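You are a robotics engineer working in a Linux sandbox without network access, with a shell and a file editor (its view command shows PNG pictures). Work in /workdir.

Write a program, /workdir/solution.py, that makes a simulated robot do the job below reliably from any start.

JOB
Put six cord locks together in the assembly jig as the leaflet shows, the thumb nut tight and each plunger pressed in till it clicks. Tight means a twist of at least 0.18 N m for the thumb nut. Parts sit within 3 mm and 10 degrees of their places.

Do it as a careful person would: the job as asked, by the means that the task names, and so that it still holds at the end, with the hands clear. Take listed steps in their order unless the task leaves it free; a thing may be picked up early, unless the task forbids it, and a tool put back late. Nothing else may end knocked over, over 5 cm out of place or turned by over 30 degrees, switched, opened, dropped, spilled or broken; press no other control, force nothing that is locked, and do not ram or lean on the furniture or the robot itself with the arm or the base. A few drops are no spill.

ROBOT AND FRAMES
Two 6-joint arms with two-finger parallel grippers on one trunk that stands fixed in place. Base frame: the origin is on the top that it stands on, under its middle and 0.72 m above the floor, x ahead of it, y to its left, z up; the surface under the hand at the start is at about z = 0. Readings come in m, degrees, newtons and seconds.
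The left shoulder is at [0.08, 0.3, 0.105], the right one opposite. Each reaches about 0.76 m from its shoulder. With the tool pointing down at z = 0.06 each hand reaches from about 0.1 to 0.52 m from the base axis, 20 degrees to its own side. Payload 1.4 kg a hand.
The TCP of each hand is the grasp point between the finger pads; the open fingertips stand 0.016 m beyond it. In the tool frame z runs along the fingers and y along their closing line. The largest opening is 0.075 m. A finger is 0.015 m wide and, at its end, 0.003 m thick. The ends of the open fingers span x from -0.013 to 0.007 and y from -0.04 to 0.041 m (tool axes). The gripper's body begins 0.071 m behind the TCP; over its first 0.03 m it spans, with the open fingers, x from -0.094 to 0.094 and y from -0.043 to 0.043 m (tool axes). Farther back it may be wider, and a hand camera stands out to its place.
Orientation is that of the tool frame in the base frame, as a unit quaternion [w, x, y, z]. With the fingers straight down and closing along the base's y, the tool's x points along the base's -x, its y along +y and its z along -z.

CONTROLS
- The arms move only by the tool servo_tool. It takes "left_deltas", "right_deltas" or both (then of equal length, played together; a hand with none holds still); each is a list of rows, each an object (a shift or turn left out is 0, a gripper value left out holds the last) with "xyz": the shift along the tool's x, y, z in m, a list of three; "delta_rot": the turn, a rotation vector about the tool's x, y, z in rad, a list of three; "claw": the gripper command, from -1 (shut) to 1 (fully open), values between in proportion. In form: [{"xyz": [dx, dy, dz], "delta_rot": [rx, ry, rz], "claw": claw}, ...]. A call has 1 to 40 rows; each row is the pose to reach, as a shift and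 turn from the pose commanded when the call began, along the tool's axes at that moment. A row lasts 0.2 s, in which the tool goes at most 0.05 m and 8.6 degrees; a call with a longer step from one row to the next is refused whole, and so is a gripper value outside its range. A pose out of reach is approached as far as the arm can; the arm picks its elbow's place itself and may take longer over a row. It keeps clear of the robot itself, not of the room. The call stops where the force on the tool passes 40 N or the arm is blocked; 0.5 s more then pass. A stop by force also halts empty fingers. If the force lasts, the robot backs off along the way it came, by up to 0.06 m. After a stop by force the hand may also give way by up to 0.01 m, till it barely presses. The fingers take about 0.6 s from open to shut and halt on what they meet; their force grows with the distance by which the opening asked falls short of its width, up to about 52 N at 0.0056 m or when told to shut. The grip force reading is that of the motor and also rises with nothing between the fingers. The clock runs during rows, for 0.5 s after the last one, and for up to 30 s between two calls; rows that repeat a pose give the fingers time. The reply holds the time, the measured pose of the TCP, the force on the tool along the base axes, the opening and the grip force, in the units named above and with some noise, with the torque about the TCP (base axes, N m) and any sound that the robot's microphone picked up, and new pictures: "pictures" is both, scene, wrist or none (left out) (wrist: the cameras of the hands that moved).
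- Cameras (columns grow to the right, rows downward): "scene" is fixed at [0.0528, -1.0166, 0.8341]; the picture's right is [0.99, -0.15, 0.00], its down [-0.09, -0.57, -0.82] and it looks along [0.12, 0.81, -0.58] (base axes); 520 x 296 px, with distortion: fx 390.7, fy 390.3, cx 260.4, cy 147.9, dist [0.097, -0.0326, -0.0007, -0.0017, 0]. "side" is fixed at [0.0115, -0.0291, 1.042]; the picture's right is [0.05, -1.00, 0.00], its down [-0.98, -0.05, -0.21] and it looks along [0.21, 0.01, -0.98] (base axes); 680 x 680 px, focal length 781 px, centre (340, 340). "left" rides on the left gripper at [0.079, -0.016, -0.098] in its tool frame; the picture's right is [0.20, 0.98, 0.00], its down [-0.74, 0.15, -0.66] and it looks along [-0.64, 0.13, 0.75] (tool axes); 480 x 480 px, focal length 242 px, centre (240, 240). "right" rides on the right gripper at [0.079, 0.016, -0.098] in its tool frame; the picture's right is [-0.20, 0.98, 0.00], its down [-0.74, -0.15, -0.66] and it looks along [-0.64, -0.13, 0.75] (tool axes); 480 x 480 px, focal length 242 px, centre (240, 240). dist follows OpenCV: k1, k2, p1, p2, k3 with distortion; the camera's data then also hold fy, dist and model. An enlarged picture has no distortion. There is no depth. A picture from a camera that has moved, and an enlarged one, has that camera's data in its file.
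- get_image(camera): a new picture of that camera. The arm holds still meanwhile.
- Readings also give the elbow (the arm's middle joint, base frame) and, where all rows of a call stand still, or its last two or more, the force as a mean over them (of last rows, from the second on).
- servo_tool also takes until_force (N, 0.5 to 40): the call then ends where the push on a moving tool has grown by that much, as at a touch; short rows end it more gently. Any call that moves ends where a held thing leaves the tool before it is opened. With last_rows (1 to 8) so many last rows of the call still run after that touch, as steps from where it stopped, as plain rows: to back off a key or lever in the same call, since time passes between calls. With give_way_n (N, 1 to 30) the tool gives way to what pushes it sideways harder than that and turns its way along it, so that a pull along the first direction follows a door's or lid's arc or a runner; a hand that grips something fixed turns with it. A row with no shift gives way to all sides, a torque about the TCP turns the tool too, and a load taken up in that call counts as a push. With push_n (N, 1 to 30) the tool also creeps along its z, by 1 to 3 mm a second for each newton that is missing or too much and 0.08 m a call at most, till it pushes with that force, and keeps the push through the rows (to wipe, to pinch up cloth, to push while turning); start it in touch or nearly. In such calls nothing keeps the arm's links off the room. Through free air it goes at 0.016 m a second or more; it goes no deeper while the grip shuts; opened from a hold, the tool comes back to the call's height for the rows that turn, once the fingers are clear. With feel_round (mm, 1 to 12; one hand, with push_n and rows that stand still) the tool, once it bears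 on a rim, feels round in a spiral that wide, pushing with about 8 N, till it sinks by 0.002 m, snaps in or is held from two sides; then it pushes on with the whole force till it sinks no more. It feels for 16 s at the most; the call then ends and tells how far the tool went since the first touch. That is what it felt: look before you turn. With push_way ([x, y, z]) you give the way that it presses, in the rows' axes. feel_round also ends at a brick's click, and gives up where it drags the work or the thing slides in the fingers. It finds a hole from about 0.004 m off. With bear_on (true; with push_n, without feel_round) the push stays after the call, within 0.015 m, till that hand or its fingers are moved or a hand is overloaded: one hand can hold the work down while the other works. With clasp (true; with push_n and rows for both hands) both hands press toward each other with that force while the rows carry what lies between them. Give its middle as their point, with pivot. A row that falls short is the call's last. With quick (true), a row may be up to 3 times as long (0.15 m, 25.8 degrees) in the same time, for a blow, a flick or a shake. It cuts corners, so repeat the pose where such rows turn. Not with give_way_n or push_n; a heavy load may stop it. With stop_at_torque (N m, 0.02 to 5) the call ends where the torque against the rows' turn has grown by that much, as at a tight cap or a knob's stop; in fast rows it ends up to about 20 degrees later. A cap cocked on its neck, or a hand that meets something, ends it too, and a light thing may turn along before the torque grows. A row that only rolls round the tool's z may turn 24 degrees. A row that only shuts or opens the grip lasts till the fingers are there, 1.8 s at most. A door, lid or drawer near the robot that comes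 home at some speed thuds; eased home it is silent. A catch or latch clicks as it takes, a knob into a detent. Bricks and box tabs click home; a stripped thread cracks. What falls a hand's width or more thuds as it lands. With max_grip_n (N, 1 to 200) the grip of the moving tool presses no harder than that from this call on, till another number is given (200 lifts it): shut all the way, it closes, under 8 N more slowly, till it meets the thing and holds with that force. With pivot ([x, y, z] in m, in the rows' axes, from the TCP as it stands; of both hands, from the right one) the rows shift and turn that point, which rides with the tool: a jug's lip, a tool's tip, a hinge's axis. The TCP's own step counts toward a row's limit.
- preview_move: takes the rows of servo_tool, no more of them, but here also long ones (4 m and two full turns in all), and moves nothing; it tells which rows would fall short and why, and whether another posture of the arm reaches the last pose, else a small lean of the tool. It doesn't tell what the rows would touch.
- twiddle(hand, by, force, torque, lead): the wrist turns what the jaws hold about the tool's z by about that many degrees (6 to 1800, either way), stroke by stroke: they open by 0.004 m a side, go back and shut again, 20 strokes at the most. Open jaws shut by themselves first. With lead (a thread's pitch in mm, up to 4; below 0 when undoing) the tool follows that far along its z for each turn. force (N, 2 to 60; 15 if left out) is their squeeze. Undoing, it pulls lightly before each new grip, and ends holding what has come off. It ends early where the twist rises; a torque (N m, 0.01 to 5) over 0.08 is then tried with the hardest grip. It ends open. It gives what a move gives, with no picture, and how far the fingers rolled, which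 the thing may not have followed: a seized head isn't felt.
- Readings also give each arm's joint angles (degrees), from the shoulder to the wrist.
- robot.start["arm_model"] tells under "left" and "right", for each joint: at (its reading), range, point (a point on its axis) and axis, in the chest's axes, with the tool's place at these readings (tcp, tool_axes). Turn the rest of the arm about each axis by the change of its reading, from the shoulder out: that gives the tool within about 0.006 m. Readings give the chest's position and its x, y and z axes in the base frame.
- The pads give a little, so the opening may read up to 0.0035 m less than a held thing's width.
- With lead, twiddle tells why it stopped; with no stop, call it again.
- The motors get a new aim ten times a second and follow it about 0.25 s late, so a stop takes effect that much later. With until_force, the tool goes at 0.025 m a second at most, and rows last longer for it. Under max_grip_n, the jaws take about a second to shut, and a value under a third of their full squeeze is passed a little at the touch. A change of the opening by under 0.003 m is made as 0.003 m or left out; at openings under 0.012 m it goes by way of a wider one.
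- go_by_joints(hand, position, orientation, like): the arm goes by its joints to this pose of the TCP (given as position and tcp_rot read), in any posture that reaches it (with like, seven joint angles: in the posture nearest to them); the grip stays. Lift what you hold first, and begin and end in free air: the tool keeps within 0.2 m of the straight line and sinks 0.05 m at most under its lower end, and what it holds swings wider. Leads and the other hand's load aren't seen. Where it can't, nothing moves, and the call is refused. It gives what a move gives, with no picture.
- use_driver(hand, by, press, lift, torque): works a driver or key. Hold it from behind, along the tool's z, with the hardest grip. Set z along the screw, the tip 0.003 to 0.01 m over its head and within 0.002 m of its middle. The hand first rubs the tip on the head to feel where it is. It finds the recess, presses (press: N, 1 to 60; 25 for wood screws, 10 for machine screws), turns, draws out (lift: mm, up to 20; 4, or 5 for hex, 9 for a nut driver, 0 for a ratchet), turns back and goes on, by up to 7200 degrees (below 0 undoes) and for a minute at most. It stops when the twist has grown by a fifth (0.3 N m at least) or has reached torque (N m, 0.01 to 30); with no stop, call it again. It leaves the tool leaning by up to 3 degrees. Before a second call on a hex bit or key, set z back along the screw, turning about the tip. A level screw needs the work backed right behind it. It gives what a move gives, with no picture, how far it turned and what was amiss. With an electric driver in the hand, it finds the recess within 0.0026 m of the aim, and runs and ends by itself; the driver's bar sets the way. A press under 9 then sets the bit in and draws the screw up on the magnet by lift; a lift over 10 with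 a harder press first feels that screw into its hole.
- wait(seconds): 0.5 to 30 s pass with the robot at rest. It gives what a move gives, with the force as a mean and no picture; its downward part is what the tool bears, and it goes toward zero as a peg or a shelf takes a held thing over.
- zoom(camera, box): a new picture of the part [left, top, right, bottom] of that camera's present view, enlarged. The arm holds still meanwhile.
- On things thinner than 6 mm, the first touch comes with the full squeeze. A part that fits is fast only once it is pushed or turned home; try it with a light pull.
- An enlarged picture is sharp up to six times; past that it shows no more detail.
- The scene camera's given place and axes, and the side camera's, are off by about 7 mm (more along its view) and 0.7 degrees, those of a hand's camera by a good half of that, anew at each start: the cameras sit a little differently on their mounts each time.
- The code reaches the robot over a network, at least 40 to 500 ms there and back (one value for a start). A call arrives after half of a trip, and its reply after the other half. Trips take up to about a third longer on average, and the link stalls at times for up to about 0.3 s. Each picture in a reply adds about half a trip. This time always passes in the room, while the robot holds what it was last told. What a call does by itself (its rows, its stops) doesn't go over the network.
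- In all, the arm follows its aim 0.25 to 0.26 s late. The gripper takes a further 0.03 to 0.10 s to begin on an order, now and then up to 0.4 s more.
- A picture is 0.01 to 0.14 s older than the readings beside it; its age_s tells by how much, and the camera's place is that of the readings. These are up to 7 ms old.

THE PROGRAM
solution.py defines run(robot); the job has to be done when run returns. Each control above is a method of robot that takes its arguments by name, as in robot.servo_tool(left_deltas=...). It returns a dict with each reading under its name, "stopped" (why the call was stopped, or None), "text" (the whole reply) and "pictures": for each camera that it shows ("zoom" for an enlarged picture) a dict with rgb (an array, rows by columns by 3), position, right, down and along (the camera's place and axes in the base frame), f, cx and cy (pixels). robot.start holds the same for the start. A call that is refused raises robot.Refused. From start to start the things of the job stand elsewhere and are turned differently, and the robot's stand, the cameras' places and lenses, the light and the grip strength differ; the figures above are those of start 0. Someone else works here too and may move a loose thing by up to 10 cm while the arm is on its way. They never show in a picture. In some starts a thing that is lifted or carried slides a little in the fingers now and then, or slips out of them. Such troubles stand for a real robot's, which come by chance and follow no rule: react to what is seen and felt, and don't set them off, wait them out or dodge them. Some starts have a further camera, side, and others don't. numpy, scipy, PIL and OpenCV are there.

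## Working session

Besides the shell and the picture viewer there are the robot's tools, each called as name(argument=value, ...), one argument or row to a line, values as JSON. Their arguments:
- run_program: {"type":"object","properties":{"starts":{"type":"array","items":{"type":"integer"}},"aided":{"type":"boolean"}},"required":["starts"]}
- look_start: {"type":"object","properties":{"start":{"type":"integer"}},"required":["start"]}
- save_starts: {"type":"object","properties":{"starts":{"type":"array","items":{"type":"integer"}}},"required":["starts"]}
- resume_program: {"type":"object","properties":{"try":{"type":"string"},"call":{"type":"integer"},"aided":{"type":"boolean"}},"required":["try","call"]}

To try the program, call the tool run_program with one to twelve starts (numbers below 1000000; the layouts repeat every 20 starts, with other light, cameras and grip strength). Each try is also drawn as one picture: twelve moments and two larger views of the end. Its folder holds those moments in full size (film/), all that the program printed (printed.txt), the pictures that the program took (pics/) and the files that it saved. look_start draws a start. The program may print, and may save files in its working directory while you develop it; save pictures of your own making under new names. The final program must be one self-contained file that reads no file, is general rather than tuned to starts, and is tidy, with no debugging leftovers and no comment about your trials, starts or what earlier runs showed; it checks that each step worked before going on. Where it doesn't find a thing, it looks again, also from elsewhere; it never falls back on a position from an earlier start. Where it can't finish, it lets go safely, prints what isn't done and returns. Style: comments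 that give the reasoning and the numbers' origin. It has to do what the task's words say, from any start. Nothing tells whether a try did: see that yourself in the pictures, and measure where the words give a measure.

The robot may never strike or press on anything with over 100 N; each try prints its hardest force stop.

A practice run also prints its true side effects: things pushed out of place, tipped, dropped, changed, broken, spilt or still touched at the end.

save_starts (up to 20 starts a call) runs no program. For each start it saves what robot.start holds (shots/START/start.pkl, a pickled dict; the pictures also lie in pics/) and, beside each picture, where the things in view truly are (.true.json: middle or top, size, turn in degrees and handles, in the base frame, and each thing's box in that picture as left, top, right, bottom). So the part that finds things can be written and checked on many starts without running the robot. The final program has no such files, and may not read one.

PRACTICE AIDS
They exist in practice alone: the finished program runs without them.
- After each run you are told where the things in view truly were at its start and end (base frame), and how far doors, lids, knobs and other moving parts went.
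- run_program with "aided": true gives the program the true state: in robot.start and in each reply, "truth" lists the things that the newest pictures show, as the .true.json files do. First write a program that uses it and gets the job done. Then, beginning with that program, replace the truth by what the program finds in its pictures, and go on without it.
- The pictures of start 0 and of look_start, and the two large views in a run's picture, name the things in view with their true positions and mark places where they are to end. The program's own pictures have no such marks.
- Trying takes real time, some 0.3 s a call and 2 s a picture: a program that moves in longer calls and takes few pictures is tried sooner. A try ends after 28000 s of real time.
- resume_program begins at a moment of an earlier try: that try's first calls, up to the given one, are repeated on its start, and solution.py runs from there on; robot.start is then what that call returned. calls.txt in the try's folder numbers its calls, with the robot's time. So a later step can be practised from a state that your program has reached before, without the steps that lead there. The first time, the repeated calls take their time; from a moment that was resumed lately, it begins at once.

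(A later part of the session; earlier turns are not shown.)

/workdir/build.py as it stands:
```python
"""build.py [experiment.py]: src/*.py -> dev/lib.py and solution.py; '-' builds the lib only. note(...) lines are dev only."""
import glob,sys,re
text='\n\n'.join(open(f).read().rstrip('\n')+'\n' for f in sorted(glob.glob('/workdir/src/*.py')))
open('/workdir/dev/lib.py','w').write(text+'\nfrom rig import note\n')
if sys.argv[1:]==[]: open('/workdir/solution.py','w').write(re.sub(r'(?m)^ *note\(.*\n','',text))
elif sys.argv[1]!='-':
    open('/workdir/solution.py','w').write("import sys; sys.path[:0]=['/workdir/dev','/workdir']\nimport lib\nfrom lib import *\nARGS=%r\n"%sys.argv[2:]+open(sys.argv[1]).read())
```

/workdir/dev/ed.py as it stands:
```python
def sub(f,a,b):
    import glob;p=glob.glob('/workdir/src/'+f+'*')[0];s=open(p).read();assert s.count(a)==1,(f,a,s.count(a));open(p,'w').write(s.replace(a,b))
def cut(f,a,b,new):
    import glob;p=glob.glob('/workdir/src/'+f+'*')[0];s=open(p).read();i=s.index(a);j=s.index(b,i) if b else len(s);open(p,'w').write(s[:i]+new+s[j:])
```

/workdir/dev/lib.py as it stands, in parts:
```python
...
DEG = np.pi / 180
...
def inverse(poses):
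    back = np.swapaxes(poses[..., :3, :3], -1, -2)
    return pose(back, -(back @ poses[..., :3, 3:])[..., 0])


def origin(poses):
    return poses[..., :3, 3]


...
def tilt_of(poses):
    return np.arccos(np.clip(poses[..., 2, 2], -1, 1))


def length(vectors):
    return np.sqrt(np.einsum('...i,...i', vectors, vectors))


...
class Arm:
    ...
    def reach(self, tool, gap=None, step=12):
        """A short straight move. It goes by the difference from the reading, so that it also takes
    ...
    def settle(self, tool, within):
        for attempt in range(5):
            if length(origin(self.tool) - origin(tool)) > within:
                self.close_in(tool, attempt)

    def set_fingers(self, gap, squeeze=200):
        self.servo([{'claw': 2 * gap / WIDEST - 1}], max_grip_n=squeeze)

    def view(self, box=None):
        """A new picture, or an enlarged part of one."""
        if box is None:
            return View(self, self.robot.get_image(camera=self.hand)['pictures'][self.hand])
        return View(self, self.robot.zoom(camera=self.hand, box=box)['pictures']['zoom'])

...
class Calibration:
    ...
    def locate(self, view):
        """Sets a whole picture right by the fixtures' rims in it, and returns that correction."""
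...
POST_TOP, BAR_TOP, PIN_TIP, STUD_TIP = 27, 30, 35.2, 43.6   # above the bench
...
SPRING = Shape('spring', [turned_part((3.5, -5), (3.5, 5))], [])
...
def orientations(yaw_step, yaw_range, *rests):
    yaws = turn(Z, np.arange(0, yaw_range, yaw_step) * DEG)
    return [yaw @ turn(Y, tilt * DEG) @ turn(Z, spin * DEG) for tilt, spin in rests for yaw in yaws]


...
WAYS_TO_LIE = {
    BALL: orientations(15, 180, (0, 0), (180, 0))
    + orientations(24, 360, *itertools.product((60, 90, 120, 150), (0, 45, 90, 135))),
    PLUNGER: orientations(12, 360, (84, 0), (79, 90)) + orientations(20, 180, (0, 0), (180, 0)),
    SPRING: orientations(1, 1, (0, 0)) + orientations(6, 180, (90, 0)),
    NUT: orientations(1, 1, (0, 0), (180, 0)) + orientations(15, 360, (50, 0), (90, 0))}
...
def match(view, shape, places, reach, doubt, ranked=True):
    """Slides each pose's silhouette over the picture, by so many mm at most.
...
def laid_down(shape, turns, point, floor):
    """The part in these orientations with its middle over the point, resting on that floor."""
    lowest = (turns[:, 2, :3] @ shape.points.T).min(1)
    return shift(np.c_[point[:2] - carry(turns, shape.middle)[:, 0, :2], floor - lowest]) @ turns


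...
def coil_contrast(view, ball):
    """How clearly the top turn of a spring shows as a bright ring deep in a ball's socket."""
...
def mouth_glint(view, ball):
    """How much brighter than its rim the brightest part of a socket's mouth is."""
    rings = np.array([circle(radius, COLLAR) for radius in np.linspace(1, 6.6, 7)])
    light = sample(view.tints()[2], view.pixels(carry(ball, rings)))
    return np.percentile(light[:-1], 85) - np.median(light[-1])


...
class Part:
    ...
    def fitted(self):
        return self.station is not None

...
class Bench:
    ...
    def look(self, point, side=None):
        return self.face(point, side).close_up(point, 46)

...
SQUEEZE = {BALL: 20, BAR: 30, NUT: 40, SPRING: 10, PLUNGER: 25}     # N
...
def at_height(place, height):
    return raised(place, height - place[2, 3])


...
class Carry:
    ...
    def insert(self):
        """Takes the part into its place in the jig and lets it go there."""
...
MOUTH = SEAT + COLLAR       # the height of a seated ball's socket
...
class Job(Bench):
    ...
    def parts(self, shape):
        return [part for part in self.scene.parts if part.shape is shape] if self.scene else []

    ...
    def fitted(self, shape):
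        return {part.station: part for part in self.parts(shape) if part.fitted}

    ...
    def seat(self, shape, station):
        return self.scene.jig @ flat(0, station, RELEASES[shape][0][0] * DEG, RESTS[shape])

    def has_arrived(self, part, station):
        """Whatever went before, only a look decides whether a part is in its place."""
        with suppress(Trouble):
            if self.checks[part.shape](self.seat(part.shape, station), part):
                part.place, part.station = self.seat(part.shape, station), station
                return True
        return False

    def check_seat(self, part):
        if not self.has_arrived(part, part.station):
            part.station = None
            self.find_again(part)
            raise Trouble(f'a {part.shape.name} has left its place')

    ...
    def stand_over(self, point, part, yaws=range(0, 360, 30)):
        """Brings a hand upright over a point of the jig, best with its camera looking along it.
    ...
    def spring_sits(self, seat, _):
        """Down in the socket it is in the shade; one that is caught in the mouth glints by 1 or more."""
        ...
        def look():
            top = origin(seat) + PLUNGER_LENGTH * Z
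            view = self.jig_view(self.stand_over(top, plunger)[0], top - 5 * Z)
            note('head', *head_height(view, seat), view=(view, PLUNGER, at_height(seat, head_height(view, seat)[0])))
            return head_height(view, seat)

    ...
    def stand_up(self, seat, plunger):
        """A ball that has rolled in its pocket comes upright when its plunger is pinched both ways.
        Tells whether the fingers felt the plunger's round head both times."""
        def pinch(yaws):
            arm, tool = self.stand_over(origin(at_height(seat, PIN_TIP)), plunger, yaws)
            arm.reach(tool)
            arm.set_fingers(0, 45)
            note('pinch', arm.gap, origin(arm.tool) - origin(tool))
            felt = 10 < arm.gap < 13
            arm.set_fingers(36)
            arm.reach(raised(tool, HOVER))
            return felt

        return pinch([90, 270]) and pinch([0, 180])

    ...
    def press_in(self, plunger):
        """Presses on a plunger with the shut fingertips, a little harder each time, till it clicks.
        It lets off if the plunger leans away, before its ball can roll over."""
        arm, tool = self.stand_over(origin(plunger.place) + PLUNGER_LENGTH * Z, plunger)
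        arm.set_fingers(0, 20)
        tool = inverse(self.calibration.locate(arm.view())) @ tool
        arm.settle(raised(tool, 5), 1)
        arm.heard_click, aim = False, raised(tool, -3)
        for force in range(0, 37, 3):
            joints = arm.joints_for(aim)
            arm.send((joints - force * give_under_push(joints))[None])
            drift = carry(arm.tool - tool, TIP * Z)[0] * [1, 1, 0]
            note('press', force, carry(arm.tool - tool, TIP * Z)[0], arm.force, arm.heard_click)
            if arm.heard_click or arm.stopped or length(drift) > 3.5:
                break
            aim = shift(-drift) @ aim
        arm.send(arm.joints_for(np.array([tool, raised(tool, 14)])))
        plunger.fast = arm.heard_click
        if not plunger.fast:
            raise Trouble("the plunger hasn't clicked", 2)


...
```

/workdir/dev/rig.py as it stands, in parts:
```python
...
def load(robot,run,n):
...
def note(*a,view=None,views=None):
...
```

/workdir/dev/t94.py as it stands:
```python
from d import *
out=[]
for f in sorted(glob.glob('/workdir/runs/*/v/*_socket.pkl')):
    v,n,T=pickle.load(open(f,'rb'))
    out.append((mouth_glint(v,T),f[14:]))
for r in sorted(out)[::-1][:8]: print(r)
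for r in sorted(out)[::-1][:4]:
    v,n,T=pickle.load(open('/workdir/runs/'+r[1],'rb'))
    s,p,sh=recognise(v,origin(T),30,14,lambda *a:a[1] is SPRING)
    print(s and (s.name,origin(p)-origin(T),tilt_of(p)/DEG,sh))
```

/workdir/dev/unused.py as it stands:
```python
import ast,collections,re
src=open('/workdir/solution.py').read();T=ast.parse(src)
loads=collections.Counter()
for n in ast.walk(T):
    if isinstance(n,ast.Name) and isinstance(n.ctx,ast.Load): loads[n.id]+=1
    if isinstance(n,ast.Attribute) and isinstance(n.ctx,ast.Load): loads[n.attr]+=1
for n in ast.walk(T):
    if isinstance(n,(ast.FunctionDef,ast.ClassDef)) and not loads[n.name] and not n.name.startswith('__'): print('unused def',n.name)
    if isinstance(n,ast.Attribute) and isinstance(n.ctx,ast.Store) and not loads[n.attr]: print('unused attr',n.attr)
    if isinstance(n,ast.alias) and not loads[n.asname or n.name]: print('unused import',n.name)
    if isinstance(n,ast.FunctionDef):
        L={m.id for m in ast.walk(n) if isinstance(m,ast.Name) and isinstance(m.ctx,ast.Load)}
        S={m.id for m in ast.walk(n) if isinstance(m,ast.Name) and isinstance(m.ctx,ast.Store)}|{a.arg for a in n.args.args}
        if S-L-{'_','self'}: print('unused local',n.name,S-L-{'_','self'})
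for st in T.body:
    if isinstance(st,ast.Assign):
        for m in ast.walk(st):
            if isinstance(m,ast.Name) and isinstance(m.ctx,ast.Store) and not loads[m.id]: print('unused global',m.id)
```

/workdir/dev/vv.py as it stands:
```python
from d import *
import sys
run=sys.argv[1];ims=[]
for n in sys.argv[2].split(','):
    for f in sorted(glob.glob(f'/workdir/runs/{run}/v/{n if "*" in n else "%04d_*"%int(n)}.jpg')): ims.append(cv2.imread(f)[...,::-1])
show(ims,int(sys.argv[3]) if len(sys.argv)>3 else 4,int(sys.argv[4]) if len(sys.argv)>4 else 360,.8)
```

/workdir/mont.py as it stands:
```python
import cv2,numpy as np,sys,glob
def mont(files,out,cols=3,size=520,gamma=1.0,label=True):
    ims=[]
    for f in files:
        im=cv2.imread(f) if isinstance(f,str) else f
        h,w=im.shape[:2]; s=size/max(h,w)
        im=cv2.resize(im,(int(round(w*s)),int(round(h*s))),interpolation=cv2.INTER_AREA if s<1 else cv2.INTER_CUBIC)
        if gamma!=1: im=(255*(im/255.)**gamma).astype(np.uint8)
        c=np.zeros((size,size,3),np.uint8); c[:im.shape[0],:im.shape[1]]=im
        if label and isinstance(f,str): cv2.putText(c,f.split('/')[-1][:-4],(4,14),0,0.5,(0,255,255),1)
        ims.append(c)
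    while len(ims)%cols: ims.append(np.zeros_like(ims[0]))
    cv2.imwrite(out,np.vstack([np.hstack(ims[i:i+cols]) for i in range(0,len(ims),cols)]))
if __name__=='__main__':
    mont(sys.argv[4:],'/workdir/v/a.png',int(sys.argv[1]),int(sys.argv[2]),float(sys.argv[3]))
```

```bash
cd /workdir && python3 - <<'E'
import sys; sys.path.insert(0,'dev')
from ed import sub
sub('m_','''    def spring_sits(self, seat, _):
        """Down in the socket it is in the shade; one that is caught in the mouth glints by 1 or more."""
''','''    def spring_sits(self, seat, spring):
        """Down in the socket it is in the shade. One that is caught aslant in the mouth glints
        by 1 or more; it drops in when it is stood up."""
''')
sub('m_','''            if coil_contrast(view, ball) > .15:
                return mouth_glint(view, ball) < .75
''','''            if mouth_glint(view, ball) > .8:
                self.stand_up(spring, at_height(seat, BAR_TOP + 2), 7, SQUEEZE[SPRING])
            elif coil_contrast(view, ball) > .15:
                return True
''')
sub('m_','''        """A head that doesn't show clearly in its place may only be leaning, so the fingers feel for it."""
''','''        """A head that doesn't show clearly in its place may only be leaning, with its ball rolled
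        in the pocket, so the fingers feel for it."""
''')
sub('m_','''                or self.stand_up(seat, plunger) and look()[0] < MOUTH - 2.5)

    def stand_up(self, seat, plunger):
        """A ball that has rolled in its pocket comes upright when its plunger is pinched both ways.
        Tells whether the fingers felt the plunger's round head both times."""
        def pinch(yaws):
            arm, tool = self.stand_over(origin(at_height(seat, PIN_TIP)), plunger, yaws)
            arm.reach(tool)
            arm.set_fingers(0, 45)
            note('pinch', arm.gap, origin(arm.tool) - origin(tool))
            felt = 10 < arm.gap < 13
            arm.set_fingers(36)
''','''                or self.stand_up(plunger, at_height(seat, PIN_TIP), 11.5, 45) and look()[0] < MOUTH - 2.5)

    def stand_up(self, part, place, width, squeeze):
        """What leans in a socket comes upright when it is pinched both ways at a place above it.
        Tells whether the fingers felt that width both times."""
        def pinch(yaws):
            arm, tool = self.stand_over(origin(place), part, yaws)
            arm.set_fingers(3 * width)
            arm.reach(tool)
            arm.set_fingers(0, squeeze)
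            note('pinch', arm.gap, origin(arm.tool) - origin(tool))
            felt = abs(arm.gap - width) < 1.5
            arm.set_fingers(3 * width)
''')
E
cat > exp/mouth.py <<'E'
from rig import *
def run(robot):
    B=load(robot,'065_start7054',954)
    for st,p in B.fitted(SPRING).items():
        a=min(B.arms,key=lambda a:length(origin(a.tool)-p.middle));print(st,length(origin(a.tool)-p.middle))
    p=B.scene.parts[[i for i,q in enumerate(B.scene.parts) if q.shape is SPRING and abs(q.middle[:2]-ST).max()<8][0]]
    B.check_seat(p);print('ok')
import pickle
ST=pickle.load(open('/workdir/runs/065_start7054/v/0954_socket.pkl','rb'))[2][:2,3]
E
python3 build.py exp/mouth.py; sed -n 952,956p runs/065_start7054/calls.txt | cut -c1-100
```

```text
952 1414.1 s servo_tool
953 1414.2 s get_image
954 1414.3 s zoom
955 1419.0 s servo_tool
956 1422.8 s servo_tool
```

resume_program(
  try="065_start7054",
  call=954,
)

```text
start 7054: the program crashed; ended at 1636 s after 112 calls; force stops 1, the hardest at 43 N; side effects: none; picture: runs/066_start7054/film.png
truly, at the start (base frame, m): keeper bar middle [0.438, 0.184, 0.006], turned -89.0 degrees; cord lock ball middle [0.49, 0.199, 0.01], turned 130.0 degrees; small spring middle [0.1, -0.053, 0.005], turned -144.0 degrees; cord lock ball middle [0.387, 0.033, 0.01], turned 85.0 degrees; small spring middle [0.474, -0.097, 0.005], turned 37.0 degrees; cord lock ball middle [0.241, 0.244, 0.01], turned 178.0 degrees; small spring middle [0.054, -0.126, 0.005], turned -53.0 degrees; cord lock ball middle [0.16, -0.01, 0.01], turned 82.0 degrees; cord lock ball middle [0.495, 0.074, 0.01], turned 149.0 degrees; cord lock ball middle [0.297, 0.259, 0.01], turned -169.0 degrees; thumb nut middle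 [0.134, -0.144, 0.008], turned 137.0 degrees; loose plunger middle [0.309, -0.03, 0.006], turned 162.0 degrees; loose plunger middle [0.47, -0.185, 0.006], turned -9.0 degrees; loose plunger middle [0.444, -0.005, 0.006], turned -149.0 degrees; loose plunger middle [0.21, -0.146, 0.006], turned -152.0 degrees; loose plunger middle [0.309, 0.048, 0.006], turned 106.0 degrees
truly, at the end (base frame, m): keeper bar middle [0.27, 0.023, 0.024], turned 90.0 degrees; cord lock ball middle [0.27, -0.083, 0.019], turned 91.0 degrees; small spring middle [0.269, -0.018, 0.016], turned 109.0 degrees; cord lock ball middle [0.27, 0.063, 0.019], turned 90.0 degrees; cord lock ball middle [0.27, 0.128, 0.019], turned 90.0 degrees; small spring middle [0.271, 0.096, 0.03], turned 157.0 degrees; cord lock ball middle [0.27, -0.018, 0.019], turned 91.0 degrees; small spring middle [0.27, 0.128, 0.016], turned 55.0 degrees; cord lock ball middle [0.27, -0.05, 0.019], turned 90.0 degrees; cord lock ball middle [0.27, 0.096, 0.019], turned 89.0 degrees; thumb nut middle [0.27, 0.023, 0.038], turned 170.0 degrees; loose plunger middle [0.309, -0.03, 0.006], turned 162.0 degrees; loose plunger middle [0.47, -0.185, 0.006], turned -9.0 degrees; loose plunger middle [0.444, -0.005, 0.006], turned -149.0 degrees; loose plunger middle [0.21, -0.146, 0.006], turned -152.0 degrees; loose plunger middle [0.309, 0.048, 0.006], turned 106.0 degrees
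-105 152.55545878883794
-41 101.83266429193701
73 87.6237996774323
105 107.67679427421463
41 76.22052554692884
-73 125.68822443464458
Traceback (most recent call last):
  File "solution.py", line 11, in run
    B.check_seat(p);print('ok')
    ~~~~~~~~~~~~^^^
  File "/workdir/dev/lib.py", line 2256, in check_seat
    raise Trouble(f'a {part.shape.name} has left its place')
lib.Trouble: a spring has left its place
```

```bash
cd /workdir && W=170 ./lg 066_start7054 950 1070 | head -70; cd dev; ls ../runs/066_start7054/v | grep pkl | head -12
```

```text
956 socket 0.19 1.27
960 lag [-0.05 0.59 -1.85]
961 pinch 0.10 [1.37 0.06 2.65]
963 lag [0.26 0.37 0.41]
966 socket 0.11 1.16
970 lag [0.05 0.39 -0.65]
971 pinch 0.00 [2.47 1.16 2.65]
973 lag [-1.84 -1.23 -1.19]
977 socket 0.07 1.21
982 lag [0.55 -0.61 -0.25]
983 pinch 0.00 [1.86 1.79 2.24]
985 lag [-0.64 0.17 0.31]
1054 inspect [268.34 16.32 0. ] 52.60 ('thumb nut', ([270.44, 30.84, 65.59]), (90.0), np.float64(0.22))
1056 inspect [270.44 30.84 65.59] 52.60 ('thumb nut', ([266.08, 35.02, 63.86]), (49.0), np.float64(0.26))
1057 inspect [268.31 32.32 0. ] 52.60 ('thumb nut', ([266.08, 34.91, 63.86]), (49.0), np.float64(0.25))
1061 inspect [268.23 80.32 0. ] 30.00 ('plunger', ([267.48, 76.94, 40.6 ]), (0.0), np.float64(0.28))
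0956_socket.pkl
0966_socket.pkl
0977_socket.pkl
0987_inspect.pkl
1022_inspect.pkl
1024_inspect.pkl
1026_inspect.pkl
1028_inspect.pkl
1030_inspect.pkl
1032_inspect.pkl
1034_inspect.pkl
1036_inspect.pkl
```

```bash
cd /workdir/dev; python3 vv.py 066_start7054 '956,966,977,987,1061' 5 300; grep -n "stopped" ../runs/066_start7054/replies.txt | cut -c1-200 | head; grep -c . ../runs/066_start7054/log.txt; grep "inspect" ../runs/066_start7054/log.txt | head -3 | cut -c1-200
```

```text
17:971 servo_tool {'left_deltas': (1, {'claw': -1.0}), 'max_grip_n': 10} || clock: 1433.1 | left_position: [0.2739, 0.0971, 0.0535] | left_tcp_rot: [0.002, 0.715, 0.699, 0.001] | left_contact_force: [
40
987 inspect [268.2   97.32  16.  ] 30.00 None
1022 inspect [352. 275.   0.] 0.00 None
1024 inspect [358.05  69.18   0.  ] 5 None
```

View /workdir/v/a.png

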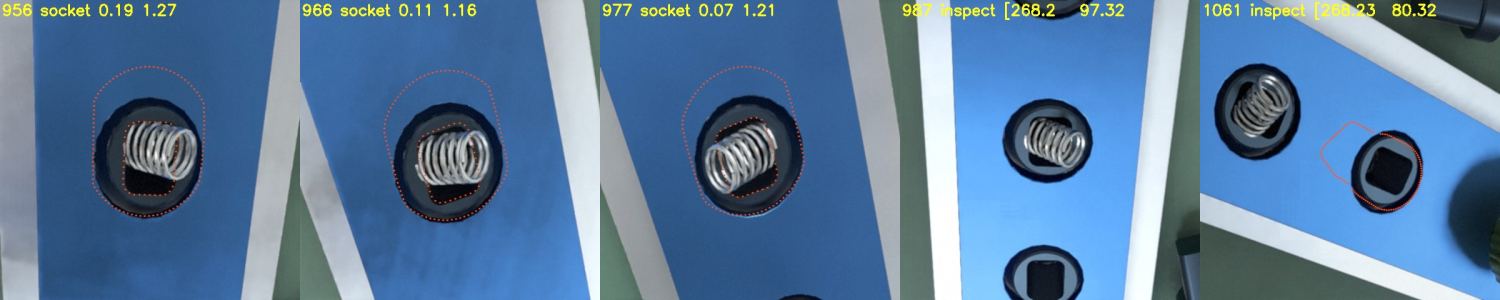

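```bash
cd /workdir; grep "^971 " runs/066_start7054/replies.txt | tr '|' '\n' | grep -v right_ | cut -c1-200; python3 - <<'E'
import sys; sys.path.insert(0,'dev')
from ed import sub
sub('m_','''            arm.set_fingers(3 * width)
            arm.reach(tool)
''','''            tool = inverse(self.calibration.locate(arm.view())) @ tool
            arm.set_fingers(3 * width)
            arm.settle(tool, .8)
''')
sub('m_','BAR_TOP + 2), 7','BAR_TOP + 1), 7')
sub('m_','return pinch([90, 270]) and pinch([0, 180])','return all([pinch([90, 270]), pinch([0, 180])])')
sub('m_','''                part.place, part.station = self.seat(part.shape, station), station
''','''                part.place, part.station = part.place if part.fast else self.seat(part.shape, station), station
''')
sub('h_','orientations(6, 180, (90, 0)),','orientations(6, 180, (90, 0)) + orientations(12, 360, (55, 0)),')
E
python3 build.py exp/mouth.py; cd dev; sed -i 's/^for f in sorted(glob.glob(.*$/for f in sorted(glob.glob("\/workdir\/runs\/*_start7054\/v\/09[567]*_socket.pkl")+glob.glob("\/workdir\/runs\/033_start204\/v\/08[67]*_socket.pkl")):/; s/\[:4\]/[:8]/' t94.py; python3 t94.py
```

```text
971 servo_tool {'left_deltas': (1, {'claw': -1.0}), 'max_grip_n': 10} 

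 clock: 1433.1 
 left_position: [0.2739, 0.0971, 0.0535] 
 left_tcp_rot: [0.002, 0.715, 0.699, 0.001] 
 left_contact_force: [-3.1, 2.7, 3.1] 
 left_mean force: [-0.97, 0.63, 0.5] 
 left_wrist_torque: [0.03, 0.03, 0.0] 
 left_finger_gap: 0.0 
 left_gripper_force: 0.0 
 left_joint angles: [49.3, 13.6, 0.0, 105.8, 60.4, 90.2, -42.0] 
 left_elbow: [0.113, 0.2379, 0.3621] 
 left joints allow a turn about the tool's z of: [70.0, -170.0] 
 chest position: [0.0001, -0.0002, 0.1049] 
 chest axes: [[1.0, 0.0, 0.0], [0.0, 1.0, 0.0], [0.0, 0.0, 1.0]] 
 stops so far: 1, the hardest at 43 N 
 stopped in row 1 (left hand): the force on the tool passed its limit at 43 N (the readings are from after the stop); the commanded pose is now the measured one
(np.float32(1.4354299), '033_start204/v/0866_socket.pkl')
(np.float32(1.313401), '033_start204/v/0870_socket.pkl')
(np.float32(1.3115531), '065_start7054/v/0954_socket.pkl')
(np.float32(1.2692642), '066_start7054/v/0956_socket.pkl')
(np.float32(1.2126663), '066_start7054/v/0977_socket.pkl')
(np.float32(1.1578419), '066_start7054/v/0966_socket.pkl')
(np.float32(0.9897224), '033_start204/v/0862_socket.pkl')
('spring', array([ 0.97, -0.24, 16.73]), np.float64(54.99999999999999), 0.7)
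('spring', array([ 0.72, -2.66, 16.73]), np.float64(54.99999999999999), 0.7)
('spring', array([ 0.68,  2.87, 16.73]), np.float64(54.99999999999999), 0.7)
('spring', array([ 0.68,  2.87, 16.73]), np.float64(54.99999999999999), 0.7)
('spring', array([ 0.4 , -1.79, 16.73]), np.float64(54.99999999999999), 0.7)
('spring', array([ 0.29,  2.1 , 16.73]), np.float64(54.99999999999999), 0.7)
('spring', array([ 0.68, -1.47, 16.73]), np.float64(54.99999999999999), 0.7)
```

resume_program(
  try="065_start7054",
  call=954,
)

```text
start 7054: the program ran to its end; ended at 1440 s after 23 calls; force stops 0; side effects: none; picture: runs/067_start7054/film.png
truly, at the start (base frame, m): keeper bar middle [0.438, 0.184, 0.006], turned -89.0 degrees; cord lock ball middle [0.49, 0.199, 0.01], turned 130.0 degrees; small spring middle [0.1, -0.053, 0.005], turned -144.0 degrees; cord lock ball middle [0.387, 0.033, 0.01], turned 85.0 degrees; small spring middle [0.474, -0.097, 0.005], turned 37.0 degrees; cord lock ball middle [0.241, 0.244, 0.01], turned 178.0 degrees; small spring middle [0.054, -0.126, 0.005], turned -53.0 degrees; cord lock ball middle [0.16, -0.01, 0.01], turned 82.0 degrees; cord lock ball middle [0.495, 0.074, 0.01], turned 149.0 degrees; cord lock ball middle [0.297, 0.259, 0.01], turned -169.0 degrees; thumb nut middle [0.134, -0.144, 0.008], turned 137.0 degrees; loose plunger middle [0.309, -0.03, 0.006], turned 162.0 degrees; loose plunger middle [0.47, -0.185, 0.006], turned -9.0 degrees; loose plunger middle [0.444, -0.005, 0.006], turned -149.0 degrees; loose plunger middle [0.21, -0.146, 0.006], turned -152.0 degrees; loose plunger middle [0.309, 0.048, 0.006], turned 106.0 degrees
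truly, at the end (base frame, m): keeper bar middle [0.27, 0.023, 0.024], turned 90.0 degrees; cord lock ball middle [0.27, -0.083, 0.019], turned 91.0 degrees; cord lock ball middle [0.27, 0.063, 0.019], turned 90.0 degrees; small spring middle [0.27, 0.065, 0.016], turned -8.0 degrees; cord lock ball middle [0.27, 0.128, 0.019], turned 90.0 degrees; small spring middle [0.27, 0.095, 0.016], turned 172.0 degrees; cord lock ball middle [0.27, -0.018, 0.019], turned 91.0 degrees; small spring middle [0.27, 0.128, 0.016], turned 55.0 degrees; cord lock ball middle [0.27, -0.05, 0.019], turned 90.0 degrees; cord lock ball middle [0.27, 0.096, 0.019], turned 98.0 degrees; thumb nut middle [0.27, 0.023, 0.038], turned 170.0 degrees; loose plunger middle [0.309, -0.03, 0.006], turned 162.0 degrees; loose plunger middle [0.47, -0.185, 0.006], turned -9.0 degrees; loose plunger middle [0.444, -0.005, 0.006], turned -149.0 degrees; loose plunger middle [0.21, -0.146, 0.006], turned -152.0 degrees; loose plunger middle [0.309, 0.048, 0.006], turned 106.0 degrees
-105 152.55096627403177
-41 101.82600816079902
73 87.61621777382523
105 107.67065956146794
41 76.21175961476817
-73 125.68280162596609
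ok
```

```bash
cd /workdir && W=170 ./lg 067_start7054 950 1070 | head -40
```

```text
956 socket 0.18 1.28
961 lag [-0.1 1.06 -1.85]
962 lag [0.52 0.22 -0.57]
963 lag [0.69 0.08 -0.4 ]
964 pinch 0.10 [0.35 -0.08 -0.16]
966 lag [1.14 -0.17 1.17]
970 lag [-0.71 -0.11 -1.46]
971 lag [-0.2 -0.54 -0.4 ]
972 pinch 0.60 [0.24 -0.02 -0.24]
974 lag [-0.71 -0.12 0.55]
977 socket 0.19 0.20
```

```bash
cd /workdir && python3 - <<'E'
import sys; sys.path.insert(0,'dev')
from ed import sub
sub('m_','''                part.place, part.station = part.place if part.fast else self.seat(part.shape, station), station
                return True
''','''                if not part.fitted:
                    part.place, part.station = self.seat(part.shape, station), station
                return True
''')
sub('h_','''    SPRING: orientations(1, 1, (0, 0)) + orientations(6, 180, (90, 0)) + orientations(12, 360, (55, 0)),
''','''    SPRING: orientations(1, 1, (0, 0)) + orientations(6, 180, (90, 0)) + orientations(12, 360, (55, 0)),
''')
E
grep -n "\.station\b" src/*.py; python3 build.py; awk 'length>110' solution.py; python3 dev/unused.py; ls runs/*/v/*_inspect.pkl | wc -l; sed -n 1,40p dev/t85.py
```

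```text
src/i_scene.py:46:        self.station = None     # where along the jig it sits as the leaflet wants it
src/i_scene.py:52:        return self.station is not None
src/m_job.py:64:        return {part.station: part for part in self.parts(shape) if part.fitted}
src/m_job.py:82:                    part.place, part.station = self.seat(part.shape, station), station
src/m_job.py:87:        if not self.has_arrived(part, part.station):
src/m_job.py:88:            part.station = None
unused def run
7762
from d import *
import re,random,inspect as I,multiprocessing as mp
src=I.getsource(lib.cues)
old='grey = ramp(smooth(red - blue / 3, .3 * scale), .02, .08)'
assert old in src
VAR={'old':old,
 'A':'grey = ramp(smooth(np.minimum(red + blue / 3, red - .7 * blue + .16), .3 * scale), .04, .12)',
 'B':'grey = ramp(smooth(red - abs(blue - .15) / 3, .3 * scale), 0, .07)',
 'C':'grey = ramp(smooth(red + blue / 3, .3 * scale), .04, .12)',
 'D':'grey = ramp(smooth(red - np.maximum(blue - .15, 0) * .7, .3 * scale), .02, .08)'}
F={}
for k,s in VAR.items():
    g=dict(lib.__dict__);exec(src.replace(old,s),g);F[k]=g['cues']
jobs=[];random.seed(1)
for f in sorted(glob.glob('/workdir/runs/05[78]*/log.txt')):
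    d=f[:-7]
    for l in open(f):
        w=l.split()
        if len(w)>2 and w[0].isdigit() and w[1] in('inspect','track','hold'):
            p=f'{d}v/{int(w[0]):04d}_{w[1]}.pkl'
            if w[1]=='inspect':
                nums=[float(x) for x in re.findall(r'-?\d+\.?\d*(?:e[-+]\d+)?',l)]
                kind='None' if l.strip().endswith('None') else l.split("'")[1]
                if kind!='None' or random.random()<.15: jobs.append((p,kind,np.array(nums[1:4]),nums[4]))
            elif random.random()<.5 or w[1]=='hold': jobs.append((p,w[1],None,0))
def work(j):
    p,kind,pt,floor=j
    try: v,n,T=pickle.load(open(p,'rb'))
    except Exception: return
    out=[]
    if pt is None and n!='spring': return
    for k in VAR:
        lib.cues=F[k]
        if pt is None: s,P=match(v,SPRING,[T],4,3)[0]
        else: s,P=match(v,SPRING,laid_down(SPRING,np.array(WAYS_TO_LIE[SPRING]),pt,floor),12,30)[0]
        out.append((s,length(origin(P)-origin(T)) if n=='spring' else 0))
    return p[14:],kind,np.array(out)
cv2.setNumThreads(1);import collections;print(collections.Counter(j[1] for j in jobs),flush=True);jobs=[j for j in jobs if j[1] in('spring','track','hold') or random.random()<.4]
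R=[r for r in mp.Pool(2).map(work,jobs,20) if r]
pickle.dump(R,open('t85.pkl','wb'))
```

```bash
cd /workdir/dev && cat > t95.py <<'E'
from d import *
import re,random,multiprocessing as mp
jobs=[];random.seed(1)
for f in sorted(glob.glob('/workdir/runs/05[78]*/log.txt')+glob.glob('/workdir/runs/065*/log.txt')):
    d=f[:-7]
    for l in open(f):
        w=l.split()
        if len(w)>2 and w[0].isdigit() and w[1]=='inspect':
            p=f'{d}v/{int(w[0]):04d}_{w[1]}.pkl'
            nums=[float(x) for x in re.findall(r'-?\d+\.?\d*(?:e[-+]\d+)?',l)]
            kind='None' if l.strip().endswith('None') else l.split("'")[1]
            if kind=='spring' or random.random()<.12: jobs.append((p,kind,np.array(nums[1:4]),nums[4]))
def work(j):
    p,kind,pt,floor=j
    try: v,n,T=pickle.load(open(p,'rb'))
    except Exception: return
    F=match(v,SPRING,laid_down(SPRING,np.array(WAYS_TO_LIE[SPRING]),pt,floor),12,30)
    a=max([s for s,P in F if abs(tilt_of(P)/DEG-55)<1],default=0);b=max(s for s,P in F if abs(tilt_of(P)/DEG-55)>1)
    return p[14:],kind,floor,a,b
cv2.setNumThreads(1);print(len(jobs))
R=[r for r in mp.Pool(2).map(work,jobs,20) if r]
S=[r for r in R if r[1]=='spring'];print(len(S),np.percentile([r[4]-r[3] for r in S],[0,1,5,25,50]))
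for r in R:
    if r[3]>max(r[4],.55): print(r[0],r[1],np.array(r[2:]))
E
time OMP_NUM_THREADS=1 OPENBLAS_NUM_THREADS=1 python3 t95.py
```

```text
959
321 [0.04 0.05 0.08 0.18 0.33]
real	1m40.378s
user	3m7.781s
sys	0m4.640s
```

```bash
cd /workdir && python3 build.py && cp solution.py /workdir/dev/clean_068.py && rm -rf runs/057_*/pics runs/058_*/pics && df -h . | tail -1
```

```text
/dev/vda        252G   33G   49G  41% /
```

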